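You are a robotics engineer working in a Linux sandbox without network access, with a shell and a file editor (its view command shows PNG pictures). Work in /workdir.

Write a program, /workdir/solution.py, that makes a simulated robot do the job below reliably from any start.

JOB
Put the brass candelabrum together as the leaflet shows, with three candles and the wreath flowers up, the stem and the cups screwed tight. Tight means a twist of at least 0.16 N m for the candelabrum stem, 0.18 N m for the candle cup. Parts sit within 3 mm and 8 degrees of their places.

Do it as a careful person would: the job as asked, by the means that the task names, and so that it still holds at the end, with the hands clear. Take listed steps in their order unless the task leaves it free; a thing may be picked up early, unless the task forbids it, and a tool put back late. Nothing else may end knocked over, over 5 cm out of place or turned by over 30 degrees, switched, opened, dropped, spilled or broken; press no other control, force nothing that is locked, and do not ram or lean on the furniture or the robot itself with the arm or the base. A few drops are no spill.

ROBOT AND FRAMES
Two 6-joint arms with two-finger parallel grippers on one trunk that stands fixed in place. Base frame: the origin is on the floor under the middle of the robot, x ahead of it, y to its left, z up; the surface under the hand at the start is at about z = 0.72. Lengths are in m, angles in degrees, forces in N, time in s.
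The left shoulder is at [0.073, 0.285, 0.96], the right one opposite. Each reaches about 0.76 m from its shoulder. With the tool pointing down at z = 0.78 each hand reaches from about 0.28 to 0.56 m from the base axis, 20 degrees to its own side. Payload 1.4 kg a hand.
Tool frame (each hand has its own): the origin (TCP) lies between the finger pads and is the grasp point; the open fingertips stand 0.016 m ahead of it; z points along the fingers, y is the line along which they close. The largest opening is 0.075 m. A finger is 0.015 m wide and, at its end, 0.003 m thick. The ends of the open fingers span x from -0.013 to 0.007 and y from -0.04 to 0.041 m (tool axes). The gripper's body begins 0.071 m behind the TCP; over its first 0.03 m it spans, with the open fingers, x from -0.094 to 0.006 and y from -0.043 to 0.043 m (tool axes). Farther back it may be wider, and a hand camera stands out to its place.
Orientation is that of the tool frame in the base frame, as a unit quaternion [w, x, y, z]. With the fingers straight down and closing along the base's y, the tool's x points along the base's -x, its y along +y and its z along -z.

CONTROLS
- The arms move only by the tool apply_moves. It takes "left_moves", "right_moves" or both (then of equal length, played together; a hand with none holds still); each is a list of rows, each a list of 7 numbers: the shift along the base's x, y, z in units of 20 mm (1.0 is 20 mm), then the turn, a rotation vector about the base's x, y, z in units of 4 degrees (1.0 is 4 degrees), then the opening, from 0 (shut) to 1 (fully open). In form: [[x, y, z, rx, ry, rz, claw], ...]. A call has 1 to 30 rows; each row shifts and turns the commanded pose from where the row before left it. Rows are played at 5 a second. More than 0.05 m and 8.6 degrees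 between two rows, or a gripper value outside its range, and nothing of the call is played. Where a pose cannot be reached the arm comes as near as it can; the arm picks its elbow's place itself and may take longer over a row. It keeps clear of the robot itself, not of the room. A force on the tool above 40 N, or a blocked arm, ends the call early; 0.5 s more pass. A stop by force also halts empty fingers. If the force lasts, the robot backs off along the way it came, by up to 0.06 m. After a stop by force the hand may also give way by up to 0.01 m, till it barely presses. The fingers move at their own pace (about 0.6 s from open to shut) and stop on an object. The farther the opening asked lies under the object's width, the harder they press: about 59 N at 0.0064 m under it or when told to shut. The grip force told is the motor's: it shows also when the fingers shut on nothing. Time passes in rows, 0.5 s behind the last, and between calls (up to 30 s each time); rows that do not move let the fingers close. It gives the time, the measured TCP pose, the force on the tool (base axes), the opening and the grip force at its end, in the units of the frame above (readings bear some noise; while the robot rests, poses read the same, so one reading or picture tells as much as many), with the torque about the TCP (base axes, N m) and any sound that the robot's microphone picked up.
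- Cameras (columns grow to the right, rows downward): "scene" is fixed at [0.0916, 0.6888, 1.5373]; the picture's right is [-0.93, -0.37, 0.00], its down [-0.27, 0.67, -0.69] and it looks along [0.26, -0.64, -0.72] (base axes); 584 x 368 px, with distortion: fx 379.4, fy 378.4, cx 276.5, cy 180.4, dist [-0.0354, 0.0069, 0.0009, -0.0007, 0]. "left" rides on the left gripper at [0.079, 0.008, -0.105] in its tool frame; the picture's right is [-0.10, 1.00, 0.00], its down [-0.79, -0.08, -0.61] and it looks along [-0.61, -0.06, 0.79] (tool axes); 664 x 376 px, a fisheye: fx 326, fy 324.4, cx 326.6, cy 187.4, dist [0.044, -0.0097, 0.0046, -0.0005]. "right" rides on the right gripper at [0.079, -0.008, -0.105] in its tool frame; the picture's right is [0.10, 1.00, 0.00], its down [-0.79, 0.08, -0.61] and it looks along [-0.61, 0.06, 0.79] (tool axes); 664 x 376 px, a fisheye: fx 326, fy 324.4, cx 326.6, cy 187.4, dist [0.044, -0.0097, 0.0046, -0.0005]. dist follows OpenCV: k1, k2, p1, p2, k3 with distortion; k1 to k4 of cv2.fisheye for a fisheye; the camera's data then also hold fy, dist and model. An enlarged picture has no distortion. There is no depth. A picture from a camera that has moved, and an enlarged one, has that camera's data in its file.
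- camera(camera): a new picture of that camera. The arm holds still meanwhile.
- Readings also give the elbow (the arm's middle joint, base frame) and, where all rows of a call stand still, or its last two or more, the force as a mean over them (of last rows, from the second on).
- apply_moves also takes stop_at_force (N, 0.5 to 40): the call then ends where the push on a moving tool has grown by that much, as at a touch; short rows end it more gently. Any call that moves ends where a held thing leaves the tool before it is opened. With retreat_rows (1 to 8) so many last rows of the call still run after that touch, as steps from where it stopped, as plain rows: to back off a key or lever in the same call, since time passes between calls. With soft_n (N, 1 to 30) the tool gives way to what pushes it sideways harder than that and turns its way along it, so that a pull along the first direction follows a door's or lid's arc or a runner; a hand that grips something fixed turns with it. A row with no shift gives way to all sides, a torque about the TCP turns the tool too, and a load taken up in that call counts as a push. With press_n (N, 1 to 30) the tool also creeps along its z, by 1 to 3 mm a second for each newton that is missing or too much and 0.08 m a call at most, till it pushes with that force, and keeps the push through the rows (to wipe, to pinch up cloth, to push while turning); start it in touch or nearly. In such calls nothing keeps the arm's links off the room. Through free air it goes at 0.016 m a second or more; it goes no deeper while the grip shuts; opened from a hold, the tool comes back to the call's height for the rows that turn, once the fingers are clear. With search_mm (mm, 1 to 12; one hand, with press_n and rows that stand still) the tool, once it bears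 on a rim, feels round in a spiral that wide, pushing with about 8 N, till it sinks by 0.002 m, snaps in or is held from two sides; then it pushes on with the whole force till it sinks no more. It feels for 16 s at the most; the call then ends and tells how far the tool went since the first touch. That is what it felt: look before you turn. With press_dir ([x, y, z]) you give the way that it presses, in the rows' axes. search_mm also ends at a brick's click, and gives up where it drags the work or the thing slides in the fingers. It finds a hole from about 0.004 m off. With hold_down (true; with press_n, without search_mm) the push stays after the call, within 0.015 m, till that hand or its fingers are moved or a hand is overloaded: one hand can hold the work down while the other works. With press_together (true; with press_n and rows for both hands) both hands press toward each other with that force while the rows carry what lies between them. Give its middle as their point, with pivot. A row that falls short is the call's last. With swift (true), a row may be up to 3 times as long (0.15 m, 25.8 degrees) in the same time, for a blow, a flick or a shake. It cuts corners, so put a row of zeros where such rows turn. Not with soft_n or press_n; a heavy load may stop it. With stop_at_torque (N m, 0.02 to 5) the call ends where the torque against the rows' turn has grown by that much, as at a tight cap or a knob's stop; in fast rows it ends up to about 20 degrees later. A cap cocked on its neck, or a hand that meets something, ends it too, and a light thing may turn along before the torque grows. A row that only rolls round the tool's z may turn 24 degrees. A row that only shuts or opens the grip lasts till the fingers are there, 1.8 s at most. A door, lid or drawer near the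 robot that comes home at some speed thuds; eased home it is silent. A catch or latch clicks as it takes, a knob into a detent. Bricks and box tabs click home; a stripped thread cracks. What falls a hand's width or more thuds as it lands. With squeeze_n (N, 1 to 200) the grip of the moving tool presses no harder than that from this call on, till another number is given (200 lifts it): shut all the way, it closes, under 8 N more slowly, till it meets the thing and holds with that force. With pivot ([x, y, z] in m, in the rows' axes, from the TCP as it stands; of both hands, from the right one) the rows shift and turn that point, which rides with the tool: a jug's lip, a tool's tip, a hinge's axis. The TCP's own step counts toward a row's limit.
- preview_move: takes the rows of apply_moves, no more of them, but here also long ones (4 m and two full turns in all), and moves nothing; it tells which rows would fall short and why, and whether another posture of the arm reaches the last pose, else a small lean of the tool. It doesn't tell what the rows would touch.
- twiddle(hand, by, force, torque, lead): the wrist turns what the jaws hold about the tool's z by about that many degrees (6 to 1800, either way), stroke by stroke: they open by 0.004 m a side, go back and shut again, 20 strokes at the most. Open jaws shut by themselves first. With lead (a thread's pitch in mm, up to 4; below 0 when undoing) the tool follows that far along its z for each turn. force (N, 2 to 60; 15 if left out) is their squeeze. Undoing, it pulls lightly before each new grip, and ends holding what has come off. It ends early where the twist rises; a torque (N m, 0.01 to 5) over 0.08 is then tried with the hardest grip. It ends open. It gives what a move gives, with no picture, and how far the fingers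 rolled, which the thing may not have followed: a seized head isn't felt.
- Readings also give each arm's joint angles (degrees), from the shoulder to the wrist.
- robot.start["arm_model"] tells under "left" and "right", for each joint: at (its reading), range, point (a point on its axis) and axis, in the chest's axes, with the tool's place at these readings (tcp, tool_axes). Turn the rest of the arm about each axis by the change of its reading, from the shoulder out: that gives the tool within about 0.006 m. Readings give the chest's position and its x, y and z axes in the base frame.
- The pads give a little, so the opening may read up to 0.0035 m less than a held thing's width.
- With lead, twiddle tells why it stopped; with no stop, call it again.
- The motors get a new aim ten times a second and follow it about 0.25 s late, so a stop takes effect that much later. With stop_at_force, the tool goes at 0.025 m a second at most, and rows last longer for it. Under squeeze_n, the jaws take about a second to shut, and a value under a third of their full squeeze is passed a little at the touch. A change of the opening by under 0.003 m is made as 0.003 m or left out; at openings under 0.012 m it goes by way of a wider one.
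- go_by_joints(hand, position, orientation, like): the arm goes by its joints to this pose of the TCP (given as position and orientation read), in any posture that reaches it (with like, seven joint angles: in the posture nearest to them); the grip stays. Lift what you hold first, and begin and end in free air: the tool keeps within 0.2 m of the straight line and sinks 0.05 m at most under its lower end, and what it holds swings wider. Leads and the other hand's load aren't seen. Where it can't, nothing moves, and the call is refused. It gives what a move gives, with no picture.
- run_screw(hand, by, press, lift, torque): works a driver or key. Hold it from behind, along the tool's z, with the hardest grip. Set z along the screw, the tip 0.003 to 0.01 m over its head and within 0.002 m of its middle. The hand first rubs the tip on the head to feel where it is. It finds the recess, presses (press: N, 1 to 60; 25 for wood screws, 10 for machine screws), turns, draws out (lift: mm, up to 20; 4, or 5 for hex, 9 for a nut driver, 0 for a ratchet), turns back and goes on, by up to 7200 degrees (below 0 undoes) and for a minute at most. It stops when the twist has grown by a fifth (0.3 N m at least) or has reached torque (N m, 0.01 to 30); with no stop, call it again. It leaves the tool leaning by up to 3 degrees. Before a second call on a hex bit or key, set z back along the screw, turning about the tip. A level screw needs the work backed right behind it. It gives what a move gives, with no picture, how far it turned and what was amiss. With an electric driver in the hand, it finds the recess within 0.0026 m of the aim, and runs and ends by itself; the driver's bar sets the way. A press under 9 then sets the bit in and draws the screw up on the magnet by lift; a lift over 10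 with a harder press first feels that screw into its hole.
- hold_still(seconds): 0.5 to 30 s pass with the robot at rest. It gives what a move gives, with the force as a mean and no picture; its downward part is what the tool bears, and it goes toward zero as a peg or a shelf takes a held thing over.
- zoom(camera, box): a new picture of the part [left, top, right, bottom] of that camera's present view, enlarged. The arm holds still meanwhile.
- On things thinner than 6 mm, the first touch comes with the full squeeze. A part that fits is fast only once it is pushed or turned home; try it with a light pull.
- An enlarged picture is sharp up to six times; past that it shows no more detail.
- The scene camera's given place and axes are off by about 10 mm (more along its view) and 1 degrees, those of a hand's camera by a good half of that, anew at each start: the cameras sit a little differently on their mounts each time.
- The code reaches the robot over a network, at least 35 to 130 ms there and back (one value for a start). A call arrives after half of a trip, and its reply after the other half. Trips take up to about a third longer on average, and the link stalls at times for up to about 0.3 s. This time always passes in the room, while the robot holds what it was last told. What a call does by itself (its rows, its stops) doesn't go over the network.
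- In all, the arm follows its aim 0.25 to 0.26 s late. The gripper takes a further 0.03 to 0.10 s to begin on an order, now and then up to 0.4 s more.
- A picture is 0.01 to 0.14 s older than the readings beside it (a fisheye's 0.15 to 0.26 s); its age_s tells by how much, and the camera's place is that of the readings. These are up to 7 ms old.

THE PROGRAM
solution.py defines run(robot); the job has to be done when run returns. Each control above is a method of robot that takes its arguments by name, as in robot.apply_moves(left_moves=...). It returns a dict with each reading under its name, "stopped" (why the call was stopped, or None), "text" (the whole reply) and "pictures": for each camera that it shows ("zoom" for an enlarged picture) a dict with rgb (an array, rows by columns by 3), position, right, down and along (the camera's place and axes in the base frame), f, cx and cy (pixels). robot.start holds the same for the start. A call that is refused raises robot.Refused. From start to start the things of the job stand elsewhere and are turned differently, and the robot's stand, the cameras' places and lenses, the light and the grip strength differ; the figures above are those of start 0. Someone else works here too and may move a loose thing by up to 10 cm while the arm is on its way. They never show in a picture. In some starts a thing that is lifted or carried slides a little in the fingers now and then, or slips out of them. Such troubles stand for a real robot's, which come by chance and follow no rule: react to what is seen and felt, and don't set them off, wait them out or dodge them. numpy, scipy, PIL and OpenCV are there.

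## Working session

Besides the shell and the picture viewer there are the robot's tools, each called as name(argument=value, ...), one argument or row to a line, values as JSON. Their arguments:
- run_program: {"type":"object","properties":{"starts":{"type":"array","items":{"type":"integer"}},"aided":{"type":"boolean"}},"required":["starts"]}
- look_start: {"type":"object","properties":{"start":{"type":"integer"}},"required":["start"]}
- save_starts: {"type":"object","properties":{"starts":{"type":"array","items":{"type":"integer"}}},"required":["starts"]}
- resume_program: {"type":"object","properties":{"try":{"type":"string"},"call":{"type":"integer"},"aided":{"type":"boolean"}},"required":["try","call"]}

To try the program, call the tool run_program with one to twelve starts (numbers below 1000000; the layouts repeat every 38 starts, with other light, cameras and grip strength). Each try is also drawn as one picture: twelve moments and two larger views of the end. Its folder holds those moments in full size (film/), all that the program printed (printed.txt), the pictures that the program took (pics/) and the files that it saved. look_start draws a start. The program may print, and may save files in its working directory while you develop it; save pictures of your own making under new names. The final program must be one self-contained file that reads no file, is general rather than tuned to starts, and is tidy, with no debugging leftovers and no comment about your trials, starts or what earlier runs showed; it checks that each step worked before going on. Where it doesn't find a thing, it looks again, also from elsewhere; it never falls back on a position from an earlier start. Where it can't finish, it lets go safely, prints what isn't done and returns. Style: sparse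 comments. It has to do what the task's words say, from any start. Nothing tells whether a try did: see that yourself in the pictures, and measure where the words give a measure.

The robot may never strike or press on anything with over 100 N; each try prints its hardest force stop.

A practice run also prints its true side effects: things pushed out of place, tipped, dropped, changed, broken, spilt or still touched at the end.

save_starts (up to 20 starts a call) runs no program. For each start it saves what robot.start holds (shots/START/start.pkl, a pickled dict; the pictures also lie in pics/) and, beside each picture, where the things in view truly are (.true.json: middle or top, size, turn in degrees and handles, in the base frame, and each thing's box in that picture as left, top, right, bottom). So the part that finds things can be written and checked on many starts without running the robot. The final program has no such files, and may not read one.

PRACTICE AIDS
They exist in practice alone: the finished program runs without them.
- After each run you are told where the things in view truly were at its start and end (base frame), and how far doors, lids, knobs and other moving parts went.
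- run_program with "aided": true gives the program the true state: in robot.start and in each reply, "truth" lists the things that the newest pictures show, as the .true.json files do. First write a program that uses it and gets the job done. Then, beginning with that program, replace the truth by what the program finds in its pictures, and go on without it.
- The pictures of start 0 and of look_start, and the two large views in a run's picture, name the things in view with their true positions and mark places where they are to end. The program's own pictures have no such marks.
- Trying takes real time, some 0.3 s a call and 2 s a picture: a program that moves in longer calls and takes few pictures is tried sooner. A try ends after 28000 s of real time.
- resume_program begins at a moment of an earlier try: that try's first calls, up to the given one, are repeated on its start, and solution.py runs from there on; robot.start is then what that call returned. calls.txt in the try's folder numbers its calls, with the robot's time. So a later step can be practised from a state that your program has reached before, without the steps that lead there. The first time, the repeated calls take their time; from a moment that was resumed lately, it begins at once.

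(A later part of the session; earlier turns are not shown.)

```bash
cd /workdir && cat src/b_view.py src/c_parts.py
```

```text
# ---------------------------------------------------------------- cameras

class View:
    """A picture from a hand camera, placed by the calibrated arm."""

    def __init__(self, picture, arm):
        self.rgb = np.asarray(picture["rgb"])[..., :3]
        self.size = np.array(self.rgb.shape[1::-1])
        self.f = np.array([picture["f"], picture.get("fy", picture["f"])], float)
        self.centre = np.array([picture["cx"], picture["cy"]], float) - 0.5
        self.k = np.array(picture["dist"], float) if picture.get("model") == "fisheye" else None
        self.hand, self.bent, self.gap = arm.hand, arm.motor + arm.slack, arm.gap
        self.place(arm)

    def place(self, arm):
        self.tcp, self.tool = arm.chain.pose(self.bent + arm.zero)
        self.p, self.rot = self.tcp + self.tool @ arm.eye, self.tool @ arm.eye_rot
        hands = hand_pieces(self.tcp, self.tool, self.gap, own=True) + hand_pieces(*arm.other.pose, arm.other.gap)
        self.hands = [ConvexHull(piece).equations for piece in hands]

    def warp(self, t):
        k, t2 = self.k, t * t
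        return 1 + t2 * (k[0] + t2 * (k[1] + t2 * (k[2] + t2 * k[3])))

    def project(self, points):
        c = (points - self.p) @ self.rot
        if self.k is None:
            scale = 1 / np.maximum(c[..., 2], 1e-3)
        else:
            r = np.hypot(c[..., 0], c[..., 1]) + 1e-9
            t = np.minimum(np.arctan2(r, c[..., 2]), 1.6)
            scale = t * self.warp(t) / r
        return c[..., :2] * scale[..., None] * self.f + self.centre

    def own_rays(self, pixels):
        xy = (pixels - self.centre) / self.f
        r = norm(xy)[..., None] + 1e-9
        if self.k is None:
            return unit(np.concatenate([xy, np.ones_like(r)], -1))
        t = r
        for _ in range(6):
            t = r / self.warp(t)
        return np.concatenate([xy / r * np.sin(t), np.cos(t)], -1)

    def rays(self, pixels):
        return self.own_rays(np.asarray(pixels, float)) @ self.rot.T

    def inside(self, pixels, margin=0):
        return ((pixels >= margin) & (pixels <= self.size - 1 - margin)).all(-1)


def sample(image, pixels):
    flat = np.asarray(pixels, np.float32).reshape(-1, 2)
    grid = np.pad(flat, ((0, -len(flat) % 1024), (0, 0))).reshape(-1, 1024, 2)
    out = cv2.remap(image, grid, None, cv2.INTER_LINEAR, borderMode=cv2.BORDER_REPLICATE)
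    return out.reshape((-1,) + image.shape[2:])[:len(flat)].reshape(np.shape(pixels)[:-1] + image.shape[2:])


def own_fingers(views):
    """The pixels that stay dark in all of a hand's pictures."""
    bright = np.sort([cv2.GaussianBlur(v.rgb.max(-1), (0, 0), 1) for v in views], axis=0)[-2]
    labels, _ = ndimage.label(bright < 0.42 * np.percentile(bright, 75))
    return np.isin(labels, np.setdiff1d(labels[-1], [0]))


def feature_tracks(views, hidden):
    """Points of the room seen in several views: per sighting its view, track and ray."""
    sift = cv2.SIFT_create(1200, contrastThreshold=0.02)
    found = []
    for v in views:
        mask = 255 - 255 * cv2.dilate(hidden[v.hand].astype(np.uint8), np.ones((13, 13), np.uint8))
        points, marks = sift.detectAndCompute(cv2.cvtColor(v.rgb, cv2.COLOR_RGB2GRAY), mask)
        rays = v.own_rays(np.array([k.pt for k in points]) - 0.25)
        found.append((rays, np.sqrt(marks / marks.sum(1, keepdims=True))))
    first = np.r_[0, np.cumsum([len(rays) for rays, _ in found])]
    links = []
    for i, j in itertools.combinations(range(len(views)), 2):
        like = found[i][1] @ found[j][1].T
        a, b = np.arange(len(like)), like.argmax(1)
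        best, mutual = like[a, b], like.argmax(0)[b] == a
        like[a, b] = 0
        ra, rb = found[i][0], found[j][0][b]
        plane = unit(np.cross(ra @ views[i].rot.T, views[j].p - views[i].p))
        ok = mutual & (1 - best < 0.62 * (1 - like.max(1))) & (np.abs((plane * (rb @ views[j].rot.T)).sum(1)) < 0.2)
        if ok.sum() < 14:
            continue
        _, fits = cv2.findEssentialMat(ra[ok, :2] / ra[ok, 2:], rb[ok, :2] / rb[ok, 2:], np.eye(3), cv2.RANSAC, 0.99, 0.003)
        if fits is not None and fits.sum() >= 12:
            links.append(np.c_[first[i] + a[ok], first[j] + b[ok]][fits.ravel() > 0])
    if len(links) < len(views):
        raise Trouble("the pictures have too little in common to calibrate the arms")
    links = np.vstack(links)
    graph = sparse.coo_matrix((np.ones(len(links)), links.T), shape=(first[-1],) * 2)
    track = sparse.csgraph.connected_components(graph, directed=False)[1]
    view = np.repeat(np.arange(len(views)), np.diff(first))
    count = np.bincount(track)
    distinct = np.bincount(np.unique(np.c_[track, view], axis=0)[:, 0])
    keep = ((count >= 2) & (count == distinct))[track]
    return view[keep], np.unique(track[keep], return_inverse=True)[1], np.vstack([rays for rays, _ in found])[keep]


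def calibrate(arms, views, hidden):
    """Bundle adjustment of the joints' zeros and the cameras' mounts."""
    view, track, seen = feature_tracks(views, hidden)
    n, names = len(views), list(arms)
    across = unit(np.cross(seen, Y))
    across = np.stack([across, np.cross(seen, across)], 1)
    x = np.zeros(24 + 6 * n)
    spread = np.r_[np.tile([0.025] * 6 + [0.005] * 3 + [0.008] * 3, 2), np.tile([3e-4] * 3 + [1e-3] * 3, n)]

    def cameras():
        places, rots, effect = [], [], np.zeros((n, 6, len(x)))
        for i, v in enumerate(views):
            arm, o, own = arms[v.hand], 12 * names.index(v.hand), 24 + 6 * i
            q = v.bent + arm.zero + x[o:o + 6]
            p, rot = arm.chain.pose(q)
            eye = p + rot @ (arm.eye + x[o + 6:o + 9])
            places.append(eye + x[own:own + 3])
            rots.append(turn(x[own + 3:own + 6]) @ rot @ turn(x[o + 9:o + 12]) @ arm.eye_rot)
            effect[i, :, o:o + 6] = arm.chain.jacobian(q, eye)
            effect[i, :3, o + 6:o + 9] = effect[i, 3:, o + 9:o + 12] = rot
            effect[i, :, own:own + 6] = np.eye(6)
        return np.array(places)[view], np.array(rots)[view], effect.reshape(6 * n, -1)

    rows = np.arange(2 * len(view)).repeat(9)
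    cols = np.c_[6 * view[:, None] + np.arange(6), 6 * n + 3 * track[:, None] + np.arange(3)].repeat(2, 0).ravel()
    for it in range(20):
        p, rot, effect = cameras()
        ray = np.einsum("nij,nj->ni", rot, seen)
        if it in (0, 4, 8):
            off = np.eye(3) - ray[:, :, None] * ray[:, None, :]
            lhs, rhs = np.zeros((track.max() + 1, 3, 3)), np.zeros((track.max() + 1, 3, 1))
            np.add.at(lhs, track, off + 1e-6 * np.eye(3))
            np.add.at(rhs, track, off @ p[..., None] + 1e-6 * (p + ray)[..., None])
            points = np.linalg.solve(lhs, rhs)[..., 0]
        far = norm(points[track] - p)
        toward = unit(points[track] - p)
        sides = np.einsum("nkj,nij->nki", across, rot)
        miss = np.einsum("nki,ni->nk", sides, toward)
        usable = ((toward * ray).sum(1) > 0.9) & (far > 0.1)
        weight = usable / np.sqrt(1 + (norm(miss) / max(0.0015, 0.06 * 0.68 ** it)) ** 2) / 0.0011
        by_point = (sides - miss[:, :, None] * toward[:, None, :]) / np.maximum(far, 0.1)[:, None, None]
        blocks = np.concatenate([-by_point, sides @ skew(toward), by_point], 2) * weight[:, None, None]
        jac = sparse.csr_matrix((blocks.ravel(), (rows, cols)))
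        cam, pts, res = jac[:, :6 * n], jac[:, 6 * n:], (miss * weight[:, None]).ravel()
        own = (pts.T @ pts + 30 * sparse.identity(pts.shape[1])).tobsr((3, 3))
        own = sparse.bsr_matrix((np.linalg.inv(own.data), own.indices, own.indptr))
        mixed = cam.T @ pts
        lhs = effect.T @ (cam.T @ cam - mixed @ own @ mixed.T).toarray() @ effect + np.diag(spread ** -2)
        step = -np.linalg.solve(lhs, effect.T @ (cam.T @ res - mixed @ (own @ (pts.T @ res))) + x / spread ** 2)
        points = points - (own @ (pts.T @ res + mixed.T @ (effect @ step))).reshape(-1, 3)
        x += step
    good = usable & (norm(miss) < 0.003)
    if good.mean() < 0.5:
        raise Trouble("the arms could not be calibrated")
    log("calibration", good.sum(), len(good), np.median(norm(miss)) * 326)
    correct(arms, views, x[:24])
    return effect[:, :24], np.linalg.inv(lhs)[:24, :24]


def correct(arms, views, x):
    for arm, own in zip(arms.values(), x.reshape(2, 12)):
        arm.zero = arm.zero + own[:6]
        arm.eye, arm.eye_rot = arm.eye + own[6:9], turn(own[9:]) @ arm.eye_rot
        log("  ", arm.hand, np.round(own[:6] / DEG, 2), np.round(own[6:9] / MM, 1), np.round(own[9:] / DEG, 2))
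    for v in views:
        v.place(arms[v.hand])


SURVEY = np.array([
    [46, 4, 109, 66, 90, 46], [12, 21, 99, 38, 63, 96], [-41, 8, 119, 46, 60, 88], [-18, 38, 67, 85, 83, 34],
    [15, 35, 70, 75, 92, -18], [16, 32, 65, 82, 96, -70], [50, 22, 96, 33, 115, -95], [42, 32, 91, 42, 120, -95],
    [8, 11, 122, 33, 124, -94], [-6, 30, 94, 68, 125, -94], [-4, 29, 77, 70, 117, -94], [-19, 31, 72, 71, 104, -83],
    [-18, 23, 87, 51, 109, -92], [-8, -13, 129, 61, 104, -2]]) * DEG
PARK = np.array([-25, -15, 112, 70, 90, 0]) * DEG


def survey(arm):
    views = []
    for q in SURVEY:
        arm.follow(arm.sweep(q), rest=2)
        views.append(arm.look())
    arm.follow(arm.sweep(PARK))
    return views


# ---------------------------------------------------------------- shapes

def ring(centre, axis, radius, n):
    a = np.arange(n) * 2 * np.pi / n
    return np.asarray(centre, float) + radius * heading(a) @ swing(Z, axis).T


def lathe(profile, at=(0, 0, 0), n=48):
    """Convex pieces of a turned shape; the profile lists (radius, height) in mm."""
    rings = [ring(at + z * Z, Z, r, n) * MM for r, z in profile]
    return [np.vstack(pair) for pair in zip(rings, rings[1:])]


def tube(path, radius):
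    path = np.array(path, float)
    return [np.vstack([ring(end, b - a, radius, 16) for end in (a, b)]) * MM for a, b in zip(path, path[1:])]


def torus(radius, wide, high, n=20):
    section = heading(np.arange(12) * np.pi / 6) @ [wide * X, high * Z, Y] + [radius, 0, high]
    cuts = [section @ turn(Z * k * 2 * np.pi / n).T * MM for k in range(n + 1)]
    return [np.vstack(pair) for pair in zip(cuts, cuts[1:])]


def block(*spans):
    return np.array(list(itertools.product(*spans)), float) * MM


SPAN = 88 * MM
BRANCH = [(12, 11), (23, 11), (28.5, 8.8), (32, 3), (39, -26), (43, -32.5), (51, -35.6), (79, -37.5), (85.5, -35), (88, -28), (88, -19)]
SHAPES = {
    "foot": lathe([(61.5, 0), (62, 1), (62, 3), (59, 4.5), (34, 7), (32, 11), (18, 17.5), (12, 22), (13, 24)], n=96)
    + lathe([(3.8, 24), (3.8, 34.5), (3.1, 36)]),
    "stem": lathe([(13, 0), (13, 5), (8, 12), (9, 19), (14.5, 28), (14.5, 43.5), (7.5, 60), (7.5, 65), (13, 69.5), (13, 73)])
    + lathe([(3.7, 73), (3.7, 102.5), (3.1, 104.5)]),
    "cup": lathe([(10, 0), (10, 8), (13.5, 13), (13.5, 33), (14.8, 36)]),
    "pan": lathe([(12, 0), (22, 2), (25, 5), (26.7, 11)]),
    "candle": lathe([(11, 0), (11, 100), (9.6, 108), (2, 115)]),
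    "wreath": torus(47, 12, 10.5),
    "cross": lathe([(11, 0), (13, 3), (13, 17), (11, 20)]) + [
        piece for s in (1, -1) for piece in tube([(s * x, 0, z) for x, z in BRANCH], 4.5)
        + lathe([(5, -19), (11.7, -9.5), (11.7, -4)], s * SPAN / MM * X)
        + lathe([(3.8, -4), (3.8, 6), (3.1, 8)], s * SPAN / MM * X)],
}


class Part:
    """A part; p is the middle of its underside and the third column of rot its axis."""

    def __init__(self, kind, p, rot=np.eye(3), shape=None):
        self.kind, self.p, self.rot, self.shape = kind, np.array(p, float), rot, shape or SHAPES[kind]

    @property
    def axis(self):
        return self.rot[:, 2]

    @property
    def height(self):
        return self.shape[-1][:, 2].max() if self.kind != "cross" else 0.02

    def at(self, height):
        return self.p + self.axis * height

    def pieces(self):
        return [self.p + piece @ self.rot.T for piece in self.shape]

    @property
    def middle(self):
        return self.at(self.height / 2)

    def copy(self):
        return Part(self.kind, self.p, self.rot, self.shape)

    def within(self, p, rot):
        """The part as seen from a frame."""
        return Part(self.kind, (self.p - p) @ rot, rot.T @ self.rot)

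    def place(self, local, p, rot):
        self.p, self.rot = p + rot @ local.p, rot @ local.rot


def finger_pieces(gap):
    """Convex pieces of both fingers in the tool's frame."""
    levels = [(14, -4, 3), (-15, -25, 7), (-38, -47, 16), (-52, -95, 22), (-70, -95, 26)]
    rims = [block((back, 8.5), (0, thick), (z,)) for z, back, thick in levels]
    return [(np.vstack(pair) + Y * gap / 2) * [1, s, 1] for s in (1, -1) for pair in zip(rims, rims[1:])]


PALM = [block((-97, 8.5), (-46, 46), (-102, -70)), block((-100, -12), (-32, 32), (-200, -102)),
        block((-12, 80), (-16, 16), (-136, -121))]
CAMERA_BODY = np.array([[x, y, z] for x, z in [(69, -122), (89, -100), (123, -130), (101, -150)] for y in (-24, 24)]) * MM


def hand_pieces(p, rot, gap, own=False):
    return [p + piece @ rot.T for piece in finger_pieces(gap) + (PALM[:1] if own else PALM + [CAMERA_BODY])]


def blocked(eye, points, hulls, margin):
    """Which points are hidden from the eye behind convex hulls grown by the margin."""
    out = np.zeros(len(points), bool)
    for planes in hulls:
        here = planes[:, :3] @ eye + planes[:, 3] - margin
        slope = (points - eye) @ planes[:, :3].T
        t = -here / np.where(np.abs(slope) < 1e-12, 1e-12, slope)
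        out |= np.maximum(np.where(slope < 0, t, 0).max(1), 0) < np.minimum(np.where(slope >= 0, t, 1).min(1), 1)
    return out


# ---------------------------------------------------------------- fitting outlines

def balanced(view):
    """The picture with the tablecloth's colour cast taken out."""
    if not hasattr(view, "_balanced"):
        image = cv2.GaussianBlur(view.rgb.astype(np.float32), (0, 0), 0.7)
        small = image[::4, ::4].reshape(-1, 3)
        pale = small[(small[:, 2] > 0.62 * small[:, 0]) & (small[:, 2] > 0.5 * np.percentile(small[:, 2], 97))]
        white = np.median(pale / (pale[:, 1:2] + 1), axis=0) if len(pale) > 300 else np.array([1.06, 1, 0.92])
        view._balanced = image / (white / white[1]).astype(np.float32)
    return view._balanced


def yellowness(colour):
    return (colour[..., 1] - colour[..., 2]) / (colour[..., 1] + 25)


def leafy(colour):
    return (colour[..., 1] > 1.1 * colour[..., 0]) & (yellowness(colour) > 0.15)


def paint(mask, pixels, value=1):
    hull = cv2.convexHull(np.clip(pixels, -9000, 9000).astype(np.float32))
    cv2.fillConvexPoly(mask, np.round(hull * 16).astype(np.int32), value, cv2.LINE_8, 4)


def outline(view, pieces, others=(), pitch=4.0):
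    """Points on the outline of convex pieces: their places, pixels and outward normals."""
    mask = np.zeros(view.size[::-1], np.uint8)
    points, normals = [np.zeros((0, 3))], [np.zeros((0, 2))]
    for piece in others:
        if ((piece - view.p) @ view.rot[:, 2]).min() > 0.03:
            paint(mask, view.project(piece))
    for piece in pieces:
        if ((piece - view.p) @ view.rot[:, 2]).min() < 0.03:
            continue
        pixels = view.project(piece)
        paint(mask, pixels)
        order = cv2.convexHull(pixels.astype(np.float32), returnPoints=False).ravel()
        order = np.r_[order, order[0]]
        edges = np.diff(pixels[order], axis=0)
        run = np.r_[0, np.cumsum(norm(edges))]
        at = np.arange(pitch / 2, run[-1], pitch)
        k = np.searchsorted(run, at, "right") - 1
        points.append(piece[order[k]] + ((at - run[k]) / norm(edges[k]))[:, None] * (piece[order[k + 1]] - piece[order[k]]))
        normals.append(unit(edges[k, ::-1] * [1, -1]))
    points, normals = np.vstack(points), np.vstack(normals)
    pixels = view.project(points)
    keep = view.inside(pixels, 5)
    for out in (1.2, 2.5, 4):
        u = np.clip(np.round(pixels + out * normals).astype(int), 0, view.size - 1)
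        keep &= mask[u[:, 1], u[:, 0]] == 0
    return points[keep], pixels[keep], normals[keep]


def find_edges(view, pixels, normals, reach):
    """How far along each normal the part's edge lies, and how clear it is."""
    steps = np.arange(-reach - 4, reach + 5)
    colour = sample(balanced(view), pixels[:, None] + steps[:, None] * normals[:, None])
    own = np.clip((yellowness(colour) - 0.04) / 0.4, 0, 1)
    w = 3 if view.k is None else 2
    box = ndimage.uniform_filter1d(own, 3, axis=1)
    inner, outer = np.roll(box, w, 1), np.roll(box, -w, 1)
    slope = norm(np.gradient(colour, axis=1)) / (colour.max(-1) + 60)
    score = (inner - outer + np.minimum(slope * 2.5, 0.6) * (1 - outer))[:, 4:-4]
    rows = np.arange(len(pixels))
    k = (score * (1 - 0.4 * (steps[4:-4] / reach) ** 2)).argmax(1)
    near = k[:, None] + 4 + np.arange(-2, 3)
    peak = norm(np.gradient(colour, axis=1))[rows[:, None], near] ** 3 + 1e-6
    return (steps[near] * peak).sum(1) / peak.sum(1), np.clip((score[rows, k] - 0.15) / 0.45, 0, 1)


def spread_of(shift, rise, lean, spin):
    return np.diag(np.square([shift, shift, rise, lean, lean, spin]))


def leeway(shifts):
    """The covariance of the poses of views that may each be off by some distance."""
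    return np.diag(np.outer(shifts, [1, 1, 1, 3, 3, 3]).ravel() ** 2)


def fit(parts, views, spreads, others=(), search=0.006, rounds=9, loose=None):
    """Moves the parts until their outlines match the views.

    A spread is the covariance of a part's shifts and turns along the base's axes, loose that of all the views;
    the pose that suits a view best is left in its "fitted". Returns the share of each outline that matched.
    """
    n, m = len(parts), len(views)
    loose = leeway([5e-4] * m) if loose is None else loose
    prior = np.linalg.inv(linalg.block_diag(*spreads, loose))
    x = np.zeros(6 * (n + m))
    homes = [(k.p, k.rot) for k in (*parts, *views)]
    pivots = [part.middle for part in parts] + [v.p for v in views]
    fixed = [piece for other in others for piece in other.pieces()]
    for it in range(rounds):
        rows, matched, total = [], np.zeros(n), np.zeros(n)
        pieces = [part.pieces() for part in parts]
        for (i, part), (j, v) in itertools.product(enumerate(parts), enumerate(views)):
            if not v.inside(v.project(part.middle), -150) or norm(part.middle - v.p) > 0.6:
                continue
            rest = fixed + [piece for k in range(n) if k != i and norm(parts[k].p - part.p) < 0.2 for piece in pieces[k]]
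            points, pixels, normals = outline(v, pieces[i], rest, 4.0 if v.k is None else 2.5)
            seen = ~blocked(v.p, points, v.hands, 0.0012)
            points, pixels, normals = points[seen], pixels[seen], normals[seen]
            if len(points) < 6:
                continue
            per_metre = v.f[0] / norm(points.mean(0) - v.p)
            reach = int(np.clip(search * 0.62 ** it * per_metre, 3, 60))
            shift, clear = find_edges(v, pixels, normals, reach)
            pull = np.stack([((v.project(points + 1e-4 * e) - pixels) * normals).sum(1) / 1e-4 for e in np.eye(3)], 1)
            jac = np.zeros((len(points), len(x)))
            for k, sign in ((i, 1), (n + j, -1)):
                jac[:, 6 * k:6 * k + 6] = sign * np.c_[pull, np.cross(points - pivots[k] - x[6 * k:6 * k + 3], pull)]
            noise = 0.5 + per_metre * 1e-4
            rows.append(np.c_[jac, shift, clear, np.full((len(points), 2), [noise, reach])])
            matched[i] += ((np.abs(shift) < 1.6 * noise) & (clear > 0.15)).sum()
            total[i] += len(points)
        if not rows:
            break
        rows = np.vstack(rows)
        jac, (shift, clear, noise, reach) = rows[:, :-4], rows[:, -4:].T
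        step = np.zeros(len(x))
        for scale in (0.6, 0.3, 0.15):
            weight = clear / (1 + ((shift - jac @ step) / np.maximum(noise, scale * reach)) ** 2) / (noise * 2.5) ** 2
            step = np.linalg.solve(jac.T * weight @ jac + prior, jac.T @ (weight * shift) - prior @ x)
        x += step
        for k, thing in enumerate((*parts, *views)):
            spin = turn(x[6 * k + 3:6 * k + 6])
            thing.p, thing.rot = pivots[k] + x[6 * k:6 * k + 3] + spin @ (homes[k][0] - pivots[k]), spin @ homes[k][1]
    for v, (p, rot) in zip(views, homes[n:]):
        v.fitted, v.p, v.rot = (v.p, v.rot), p, rot
    return matched / np.maximum(total, 25)


def seek(parts, views, spreads, others=(), loose=None):
    """Like fit, but starts anew from farther off while the match is poor."""
    rng = np.random.default_rng(0)
    best = [part.copy() for part in parts]
    scores = fit(best, views, spreads, others, loose=loose)
    for _ in range(10):
        if scores.min() > 0.52:
            break
        trials = [part.copy() for part in best]
        k = scores.argmin()
        x = 2.5 * rng.multivariate_normal(np.zeros(6), spreads[k])
        trials[k].rot = turn(x[3:]) @ parts[k].rot
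        trials[k].p = parts[k].middle + x[:3] - trials[k].axis * trials[k].height / 2
        again = fit(trials, views, [6 * s for s in spreads], others, 0.009, loose=loose)
        if again.sum() > scores.sum() + 0.08:
            best, scores = trials, again
    for part, found in zip(parts, best):
        part.p, part.rot = found.p, found.rot
    return scores


FLOWERS = ring(Z * 0.0205, Z, 0.0515, 10)


def flowers_in(view, wreath):
    """The bright patches that stand alone on the wreath, as points at the flowers' height."""
    steps = np.arange(-0.072, 0.072, 0.0005)
    plane = wreath.at(FLOWERS[0, 2]) + np.stack(np.meshgrid(steps, steps), -1) @ wreath.rot[:, :2].T
    pixels = view.project(plane)
    red, green, _ = np.moveaxis(sample(balanced(view), pixels), -1, 0)
    bright = (red > 0.97 * green) & (green > 0.38 * np.percentile(balanced(view)[::8, ::8, 1], 80)) | ~view.inside(pixels, 2)
    labels, count = ndimage.label(ndimage.binary_opening(ndimage.binary_closing(bright, iterations=2, border_value=1), iterations=2))
    patches = [plane[labels == k] for k in range(1, count + 1)]
    found = np.reshape([p.mean(0) for p in patches if 160 < len(p) < 700 and norm(p - p.mean(0)).max() < 0.01], (-1, 3))
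    return found[np.abs(norm(found - wreath.at(FLOWERS[0, 2])) - 0.0515) < 0.011]


def fit_flowers(wreath, views, spread):
    """Moves the wreath until its flowers match the views; returns how many did."""
    found = [flowers_in(v, wreath) for v in views]
    eyes, found = np.repeat([v.p for v in views], [len(f) for f in found], 0), np.vstack(found)
    if len(found) < 3:
        return 0
    local = (found - wreath.p) @ wreath.rot
    rot = wreath.rot @ turn(Z * np.angle(np.exp(10j * np.arctan2(local[:, 1], local[:, 0])).sum()) / 10)
    flowers = FLOWERS[norm(wreath.p + FLOWERS @ rot.T - found[:, None]).argmin(1)] @ rot.T

    def misses(x):
        return np.cross(wreath.p + x[:3] + flowers @ turn(x[3:]).T - eyes, unit(found - eyes)) / 0.0008

    x = optimize.least_squares(lambda x: np.r_[misses(x).ravel(), x / np.r_[np.sqrt(np.diag(spread)[:5]), 1]], np.zeros(6), loss="soft_l1", x_scale=1e-3).x
    matched = (norm(misses(x)) < 3).sum()
    if matched >= 3:
        wreath.p, wreath.rot = wreath.p + x[:3], turn(x[3:]) @ rot
    return matched
```

```bash
cd /workdir && cat src/d_plan.py src/e_find.py
```

```text
# ---------------------------------------------------------------- keeping clear

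Solid = collections.namedtuple("Solid", "centre rot half round")


def box(centre, half, rot=np.eye(3)):
    return Solid(np.array(centre, float), rot, np.array(half, float), False)


def drum(a, b, radius):
    return Solid((a + b) / 2, swing(Z, (b - a) * np.sign((b - a)[2] + 1e-9)), np.array([radius, radius, norm(b - a) / 2]), True)


BULK = {
    "foot": [(62, 0, 6), (34, 6, 12), (28, 12, 15), (22, 15, 18), (16, 18, 24), (4, 24, 36)],
    "stem": [(14.5, 0, 50), (13, 50, 75), (4, 75, 104)],
    "cup": [(11, 0, 9), (14.8, 9, 36)],
    "pan": [(26.7, 0, 11)],
    "candle": [(11, 0, 113), (2, 113, 123)],
    "wreath": [(60, 0, 21)],
    "cross": [(13, 0, 20)],
}
FRAME = [box((0, 0, 0.84), (0.165, 0.432, 0.055)), drum(np.array([-0.04, 0, 0.89]), np.array([-0.04, 0, 1.7]), 0.05)]


def solids_of(part):
    solids = [drum(part.at(a * MM), part.at(b * MM), r * MM) for r, a, b in BULK[part.kind]]
    if part.kind == "wreath":
        solids = [drum(p, p + 0.021 * part.axis, 0.016) for p in ring(part.p, part.axis, 0.046, 14)]
    if part.kind == "cross":
        solids += [box(part.at(0.003), np.array([40, 7, 13]) * MM, part.rot), box(part.at(-0.026), np.array([93, 7, 16]) * MM, part.rot)]
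        for end in (part.p + s * SPAN * part.rot[:, 0] for s in (1, -1)):
            solids += [drum(end + a * MM * part.axis, end + b * MM * part.axis, r * MM) for r, a, b in [(12, -19, -4), (4, -4, 8)]]
    return solids


def distance(points, solids, cap=0.03):
    """From each point to the nearest solid, up to the cap."""
    flat = points.reshape(-1, 3)
    out = np.full(len(flat), cap)
    columns = np.ascontiguousarray(flat.T, np.float32)
    low, high = columns.min(1), columns.max(1)
    for s in solids:
        reach = np.abs(s.rot) @ s.half + cap
        if (s.centre - reach > high).any() or (s.centre + reach < low).any():
            continue
        near = np.flatnonzero(np.abs(columns[1] - np.float32(s.centre[1])) < reach[1])
        for k in (0, 2):
            near = near[np.abs(columns[k, near] - s.centre[k]) < reach[k]]
        d = np.abs((flat[near] - s.centre) @ s.rot)
        d = np.c_[np.hypot(d[:, 0], d[:, 1]), d[:, 2]] - s.half[1:] if s.round else d - s.half
        out[near] = np.minimum(out[near], norm(np.maximum(d, 0)) + np.minimum(d.max(1), 0))
    return out.reshape(points.shape[:-1])


def finger_skin():
    depth, back, thick = np.array([(-70, -95, 26), (-52, -95, 22), (-47, -66, 19), (-38, -47, 16), (-15, -25, 7), (0, -14, 5), (15, -4, 3)]).T
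    points = []
    for z in (15, 7, -1, -10, -20, -30, -39, -47, -52, -68):
        x0 = np.interp(z, depth, back)
        xs = np.linspace(x0, 8, int((8 - x0) / (8 - z / 6)) + 2)
        points += [(x, y, z, 1 + (15 - z) / 20) for x in xs for y in (0, np.interp(z, depth, thick))]
    return np.array(points) * MM


def palm_skin():
    points = [*CAMERA_BODY, *CAMERA_BODY[::2] * [1, 0, 1]]
    for piece in PALM:
        low, high = piece.min(0), piece.max(0)
        grid = np.array(list(itertools.product(*[np.linspace(a, b, int((b - a) / 0.03) + 2) for a, b in zip(low, high)])))
        points += list(grid[(np.isclose(grid, low) | np.isclose(grid, high)).any(1)])
    return np.c_[points, np.full(len(points), 0.006)]


FINGER_SKIN, PALM_SKIN = finger_skin(), palm_skin()


def hand_skin(gap, held=None):
    """Points on the hand, and on a part given in the tool's frame, each with the room it needs."""
    finger = FINGER_SKIN + [0, gap / 2, 0, 0]
    skin = [finger, finger * [1, -1, 1, 1], PALM_SKIN]
    if held is not None:
        points = np.vstack([np.linspace(*np.split(piece, 2), 9).reshape(-1, 3) for piece in held.pieces()])
        points = points[np.unique(np.round(points / 0.012), axis=0, return_index=True)[1]]
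        skin.append(np.c_[points, np.zeros(len(points))])
    return np.vstack(skin)


def links(arm, q):
    """Middle points along the arm's links, and their radii."""
    p, rot, points, axes = arm.chain.frames(q)
    wrist = p - rot @ [0.044, 0, 0.1663]
    fore = points[..., 3, :] - points[..., 2, :]
    knee = points[..., 2, :] + 0.2 * fore + 0.05 * unit(np.cross(fore, axes[..., 2, :]))
    return np.stack([points[..., 1, :], points[..., 2, :], knee, points[..., 3, :], wrist], -2), [0.05, 0.05, 0.046, 0.044]


def arm_solids(arm, q=None, grown=0.008):
    q = arm.q if q is None else q
    p, rot = arm.chain.pose(q)
    joints, radii = links(arm, q)
    solids = [drum(a - r * 0.7 * unit(b - a), b + r * 0.7 * unit(b - a), r + grown) for a, b, r in zip(joints, joints[1:], radii)]
    for piece in finger_pieces(arm.gap) + PALM + [CAMERA_BODY]:
        solids.append(box(p + rot @ (piece.min(0) + piece.max(0)) / 2, np.ptp(piece, axis=0) / 2 + grown, rot))
    return solids


def clearance(arm, q, solids, skin, table=True):
    """How much room each posture leaves between the arm and the solids; the fingertips may ignore the table."""
    q = np.asarray(q)

    def spread(posture):
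        p, rot = arm.chain.pose(posture)
        return p[..., None, :] + skin[:, :3] @ np.swapaxes(rot, -1, -2)

    points = spread(q)
    room = np.minimum(distance(points, solids), points[..., 2] - TABLE + (0 if table else skin[:, 3] < 0.0025))
    if points[..., 0].min() < 0.22:
        room = np.minimum(room, distance(spread(q - arm.zero), FRAME))
    joints, _ = links(arm, q)
    beads = np.concatenate([np.linspace(joints[..., k, :], joints[..., k + 1, :], n, axis=-2) for k, n in [(1, 2), (2, 7), (3, 3)]], -2)
    return np.minimum((room - skin[:, 3]).min(-1), np.minimum(distance(beads, [*solids, *FRAME], 0.08), beads[..., 2] - TABLE).min(-1) - 0.05)


def strain(q, room):
    """How awkward postures are."""
    return 0.3 * norm((q - EASY) * [0.5, 0.5, 0.7, 0.5, 0.9, 0.6]) + np.clip(1 - room / (14 * DEG), 0, 2) ** 2


EASY = np.array([15, 25, 95, 55, 90, 0]) * DEG


def route(arm, goal, solids, skin, room=0.018):
    """Waypoints to a posture that keep clear of the solids, or None."""
    rng = np.random.default_rng(0)
    ends = np.array([arm.q, goal])
    least = np.minimum(clearance(arm, ends, solids, skin) - 0.002, room)
    p, rot = arm.chain.pose(ends)
    shifts = np.r_[[Z * h for h in (0.04, 0.09, 0.16, 0.24)], rng.normal([-0.04, 0, 0.1], 0.06, (16, 3))]
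    lifted, reach = arm.solve(p[:, None] + shifts, np.broadcast_to(rot[:, None], (2, len(shifts), 3, 3)))
    between = ends[0] + rng.random((40, 1)) * (ends[1] - ends[0]) + rng.normal([0, -0.35, -0.1, 0, 0, 0], 0.3, (40, 6))
    spare = np.vstack([lifted[reach > 2 * DEG], np.clip(between, LOW + 5 * DEG, HIGH - 5 * DEG), PARK])
    nodes = np.vstack([ends, spare[clearance(arm, spare, solids, skin) > room]])
    at = arm.chain.pose(nodes)[0]
    cost = norm(at[:, None] - at) + 0.1 * norm(nodes[:, None] - nodes) + 0.05
    checked = set()
    for _ in range(150):
        length, before = sparse.csgraph.dijkstra(np.where(np.isinf(cost), 0, cost), indices=0, return_predecessors=True)
        if np.isinf(length[1]):
            break
        chain = [1]
        while chain[-1]:
            chain.append(before[chain[-1]])
        for i, j in set(zip(chain, chain[1:])) - checked:
            path = np.linspace(nodes[i], nodes[j], int(cost[i, j] / 0.018) + 2)
            away = norm(arm.chain.pose(path)[0][:, None] - p)
            if (clearance(arm, path, solids, skin) < np.minimum((least + 0.25 * away).min(1), room)).any():
                cost[i, j] = cost[j, i] = np.inf
                break
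            checked.add((i, j))
        else:
            return nodes[chain[-2::-1]]
    return route(arm, goal, solids, skin, room / 2) if room > 0.006 else None


def viewpoints(arm, target, solids, skin, elevations, rng, n=2500):
    """Postures from which the hand's camera sees the target, with the directions it looks in."""
    bearing, elevation, away = rng.uniform(-np.pi, np.pi, n), rng.uniform(*elevations, n) * DEG, rng.uniform(0.17, 0.32, n)
    along = heading(bearing) * np.cos(elevation)[:, None] - Z * np.sin(elevation)[:, None]
    own = unit(np.c_[rng.uniform(-0.3, 0.3, n), rng.uniform(-0.38, -0.24, n), np.ones(n)])
    rot = turn(along * rng.uniform(-np.pi, np.pi, (n, 1))) @ swing(own, along) @ arm.eye_rot.T
    q, room = arm.solve(target - along * away[:, None] - rot @ arm.eye, rot)
    cost = strain(q, room) + 4 * away
    k = np.flatnonzero(room > 3 * DEG)
    k = k[np.argsort(cost[k])[:250]]
    if len(k):
        k = k[clearance(arm, q[k], solids, skin) > 0.016]
    return q[k], along[k], cost[k]


def in_sight(eyes, points, solids):
    """The share of the points that each eye sees past the solids."""
    toward = eyes[:, None] - points
    beads = points[:, None] + toward[:, :, None] * np.linspace(0.05, 0.9, 24)[:, None] ** 1.3
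    return (distance(beads, solids, 0.004).min(-1) > 0.001).mean(1)


def rate(arm, p, rot, solids, skin, extra=0.0, rise=0.04, most=240):
    """The cost of each tool pose that is to be reached from above: infinite where it can't be."""
    q, room = arm.solve(p + np.linspace(0, rise, int(rise / 0.045) + 2)[:, None, None] * Z, rot)
    room = room.min(0)
    first = np.where(room > 2 * DEG, strain(q[0], room) + extra, np.inf)
    order = np.argsort(first)[:np.isfinite(first).sum()]
    cost = np.full(len(p), np.inf)
    for start in range(0, len(order), most):
        k = order[start:start + most]
        k = k[clearance(arm, q[0, k], solids, skin) > -0.001]
        if len(k):
            free = np.minimum(clearance(arm, q[0, k], solids, skin, table=False), clearance(arm, q[1:, k], solids, skin).min(0))
            cost[k] = np.where(free > -0.001, first[k] + 0.7 * np.clip(1 - free / 0.007, 0, 2) ** 2, np.inf)
        if np.isfinite(cost).sum() > most / 6:
            break
    return cost


# ---------------------------------------------------------------- finding the things

CELL = 0.002
GRID = np.stack(np.meshgrid(np.arange(0.11, 0.76, CELL), np.arange(-0.62, 0.7, CELL), TABLE, indexing="ij"), -1)[:, :, 0]
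GOLD, GREEN, WOOD, CLOTH = range(4)
COUNTS = {"foot": 1, "wreath": 1, "cross": 1, "stem": 1, "candle": 3, "pan": 3, "cup": 3}
SIZES = {"foot": 0.062, "stem": 0.055, "wreath": 0.06, "cross": 0.1, "pan": 0.028, "cup": 0.024, "candle": 0.06}
# Per kind and whether it lies: the height it rests at, the slices (mm) that show it, the step of the turns tried.
POSES = {
    ("foot", False): (0.0, (5,), 360), ("wreath", False): (0.0, (14,), 360), ("cross", False): (0.062, (26, 52, 72), 4),
    ("stem", True): (0.0145, (14,), 8), ("stem", False): (0.0, (14, 52, 72), 360), ("pan", False): (0.0, (8,), 360),
    ("candle", True): (0.011, (14,), 8), ("candle", False): (0.006, (52, 95), 360),
    ("cup", True): (0.0145, (14,), 15), ("cup", False): (0.0, (14, 26), 360),
}


def lying(yaw):
    along = heading(np.asarray(yaw, float))
    return np.stack([Z + 0 * along, np.cross(along, Z), along], -1)


def lies(part):
    return bool(abs(part.axis[2]) < 0.5)


def flipped(part):
    """The part turned end for end."""
    return Part(part.kind, part.at(part.height), part.rot * [1, -1, -1])


def at_rest(part, shift=0.005):
    return spread_of(shift, 3e-4, 0.003, 0.2 if part.kind == "cross" or part.axis[2] < 0.98 else 1e-3)


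def footprint(pieces, corner=GRID[0, 0], size=GRID.shape[:2]):
    mask = np.zeros(size, np.uint8)
    for piece in pieces:
        paint(mask, (piece - corner)[:, 1::-1] / CELL)
    return mask > 0


def patches(mask, least):
    labels, count = ndimage.label(mask)
    return [cells for cells in (GRID[labels == k] for k in range(1, count + 1)) if len(cells) >= least]


def box_around(cells, height):
    centre, size, yaw = cv2.minAreaRect(np.float32(cells[:, :2]))
    return box([*centre, TABLE + height / 2], np.r_[np.add(size, CELL), height] / 2, turn(Z * yaw * DEG))


class Scan:
    """Level slices above the table: in each cell the share of the views that show gold, green, wood or cloth."""

    def __init__(self, views, hidden, screens=(), doubt=5e-4):
        self.views, self.doubt, self.layers, self.slices = views, doubt, [], {}
        for v in views:
            image = balanced(v)
            red, green, blue = np.moveaxis(image, -1, 0)
            white, yellow, leaf = np.percentile(blue[::4, ::4], 80), yellowness(image), leafy(image)
            wood = (red > 1.13 * green) & (green < 0.6 * white) & ((yellow < 0.25) | (red > 1.6 * green))
            covered = hidden[v.hand].astype(np.uint8)
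            for piece in screens:
                if ((piece - v.p) @ v.rot[:, 2]).min() > 0.03:
                    paint(covered, v.project(piece))
            seen = cv2.dilate(covered, np.ones((7, 7), np.uint8)) == 0
            seen[[0, -1]] = seen[:, [0, -1]] = False
            colours = np.stack([(yellow > 0.25) & ~leaf, leaf, wood, (np.abs(yellow) < 0.07) & (blue > 0.5 * white)], -1)
            self.layers.append(((colours & seen[..., None]).astype(np.uint8) * 255, seen.astype(np.uint8) * 255))
        self.wood = patches(ndimage.binary_opening(self.slice(8)[..., WOOD] > 0.55, iterations=3), 150)

    def slice(self, mm):
        if mm not in self.slices:
            total, count = np.zeros(GRID.shape[:2] + (4,), np.float32), np.zeros(GRID.shape[:2], np.float32)
            for v, (colours, seen) in zip(self.views, self.layers):
                points = GRID + Z * mm * MM
                far = norm(points - v.p)
                near = (far < 0.6) & (v.p[2] - points[..., 2] > 0.35 * far)
                pixels = v.project(points[near])
                total[near] += sample(colours, pixels)
                count[near] += sample(seen, pixels)
            self.slices[mm] = total / np.maximum(count, 500)[..., None]
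        return self.slices[mm]

    def guesses(self, kind, flat):
        """The places where the slices look most like a part at rest, each with its likeness."""
        height, levels, step = POSES[kind, flat]
        n = int(SIZES[kind] / CELL) + 8
        yaws = np.arange(0, 360 if kind == "stem" else 180, step) * DEG
        models = [Part(kind, Z * height, lying(yaw) if flat else turn(Z * yaw)) for yaw in yaws]
        likeness = np.zeros((len(yaws),) + GRID.shape[:2], np.float32)
        for model, score in zip(models, likeness):
            model.p[:2] -= model.middle[:2]
            for mm in levels:
                cut = [piece for piece in model.pieces() if piece[:, 2].min() <= mm * MM <= piece[:, 2].max()]
                inside = footprint(cut, -np.full(3, n * CELL), (2 * n + 1,) * 2)
                away = ndimage.distance_transform_edt(~inside)
                band = (away > 1.5) & (away < 4.5)
                image = np.ascontiguousarray(self.slice(mm)[..., GREEN if kind == "wreath" else GOLD])
                score += cv2.filter2D(image, -1, np.float32(inside / inside.sum() - band / band.sum())) / len(levels)
        best = likeness.max(0)
        for i, j in np.argwhere((best == ndimage.maximum_filter(best, 15)) & (best > 0.25)):
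            model = models[likeness[:, i, j].argmax()]
            yield float(best[i, j]), Part(kind, GRID[i, j] + model.p, model.rot)

    def nearest(self, part):
        def cost(v):
            hidden = not v.inside(v.project(part.middle), 15) or blocked(v.p, part.middle[None], v.hands, 0.002)[0]
            return norm(v.p - part.middle) + 0.15 * (1 - unit(v.p - part.middle)[2]) + hidden

        return sorted(self.views, key=cost)[:6]

    def propped(self, part):
        """Whether a small part may be leaning on a wooden holder."""
        return (part.kind == "pan" or lies(part)) and any(norm((cells - part.middle)[:, :2]).min() < 0.036 for cells in self.wood)

    def check(self, guess, others):
        """The pose near a guess that fits the views best, and how well it does."""
        views = self.nearest(guess)
        if guess.kind == "wreath":
            return (0.8 if fit_flowers(guess, views, at_rest(guess)) >= 3 else 0.4), guess
        others = [other for other in others if norm(other.middle - guess.middle) < 0.16]
        starts = [guess, flipped(guess)] if guess.kind == "cup" or guess.kind == "candle" and lies(guess) else [guess]
        trials = [(part, at_rest(part), 0.0 if part.axis[2] > -0.5 else 0.05) for part in starts]
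        if self.propped(guess):
            trials += [(Part(part.kind, part.p + Z * 0.004, part.rot), spread_of(0.005, 0.005, 0.2, 0.2), 0.06) for part in starts]
        loose = leeway([self.doubt] * len(views))
        scores = [fit([part], views, [spread], others, 0.005, 7, loose)[0] - handicap for part, spread, handicap in trials]
        log("   check", guess.kind, np.round(scores, 2), trials[np.argmax(scores)][0].middle)
        return max(scores), trials[np.argmax(scores)][0]

    def parts(self, wanted, known=()):
        """Up to so many loose parts of each kind."""
        found = []
        guesses = [pair for kind, flat in POSES if wanted[kind] for pair in self.guesses(kind, flat)]
        for likeness, guess in sorted(guesses, key=lambda pair: -pair[0] - 3 * SIZES[pair[1].kind]):
            solids = [solid for part in (*found, *known) for solid in solids_of(part)]
            if sum(part.kind == guess.kind for part in found) < wanted[guess.kind] and distance(guess.middle, solids) > 0.004:
                score, part = self.check(guess, [*found, *known])
                log("  guess", guess.kind, round(likeness, 2), round(score, 2))
                if score > 0.35 and likeness + score > 1.05:
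                    found.append(part)
        return found

    def near_edge(self):
        """How far ahead the table begins, on the right and on the left."""
        cloth = self.slice(0)[..., CLOTH]
        return [GRID[(cloth[:, np.abs(GRID[0, :, 1] - y) < 0.15].mean(1) > 0.4).argmax(), 0, 0] for y in (-0.27, 0.27)]

    def holders(self, parts):
        """Solids for the wooden things; their heights follow from what they hold."""
        solids = []
        for cells in self.wood:
            slab = box_around(cells, 0.2)
            held = {part.kind: part for part in parts if distance(part.p + Z * 0.02, [slab]) < -0.008}
            if "cross" in held:
                solids += [box_around(cells, 0.012), drum(held["cross"].at(-0.06), held["cross"].at(0.016), 0.012)]
            else:
                solids.append(box_around(cells, 0.026 if "candle" in held else 0.008 if slab.centre[1] < 0.25 else 0.13))
        return solids

    def clutter(self, parts):
        """Solids for the yellow things that are none of the parts."""
        known = ndimage.binary_dilation(footprint([piece for part in parts for piece in part.pieces()]), iterations=3)
        known |= ndimage.binary_dilation(footprint([piece for part in parts for piece in part.pieces() if piece[:, 2].max() > TABLE + 0.04]), iterations=6)
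        solids, standing = [], ~known
        for mm, top in ((14, 0.024), (26, 0.045), (52, 0.07), (72, 0.095), (95, 0.14)):
            standing = standing & (self.slice(mm)[..., GOLD] > 0.75)
            solids += [box_around(cells, top) for cells in patches(standing, 12 if mm < 20 else 40)]
            standing = ndimage.binary_dilation(standing, iterations=3) & ~known
        return solids


def recalibrate(arms, views, parts, effect, covariance):
    """Improves the calibration by the outlines of parts that rest at known heights."""
    covariance = 9 * covariance
    doubt = effect @ covariance @ effect.T + leeway([4e-4] * len(views))
    fit(parts, views, [at_rest(part, 0.01) for part in parts], rounds=7, loose=doubt)
    moved = np.concatenate([np.r_[v.fitted[0] - v.p, turn_of(v.fitted[1] @ v.rot.T)] for v in views])
    correct(arms, views, covariance @ effect.T @ np.linalg.solve(doubt, moved))
```

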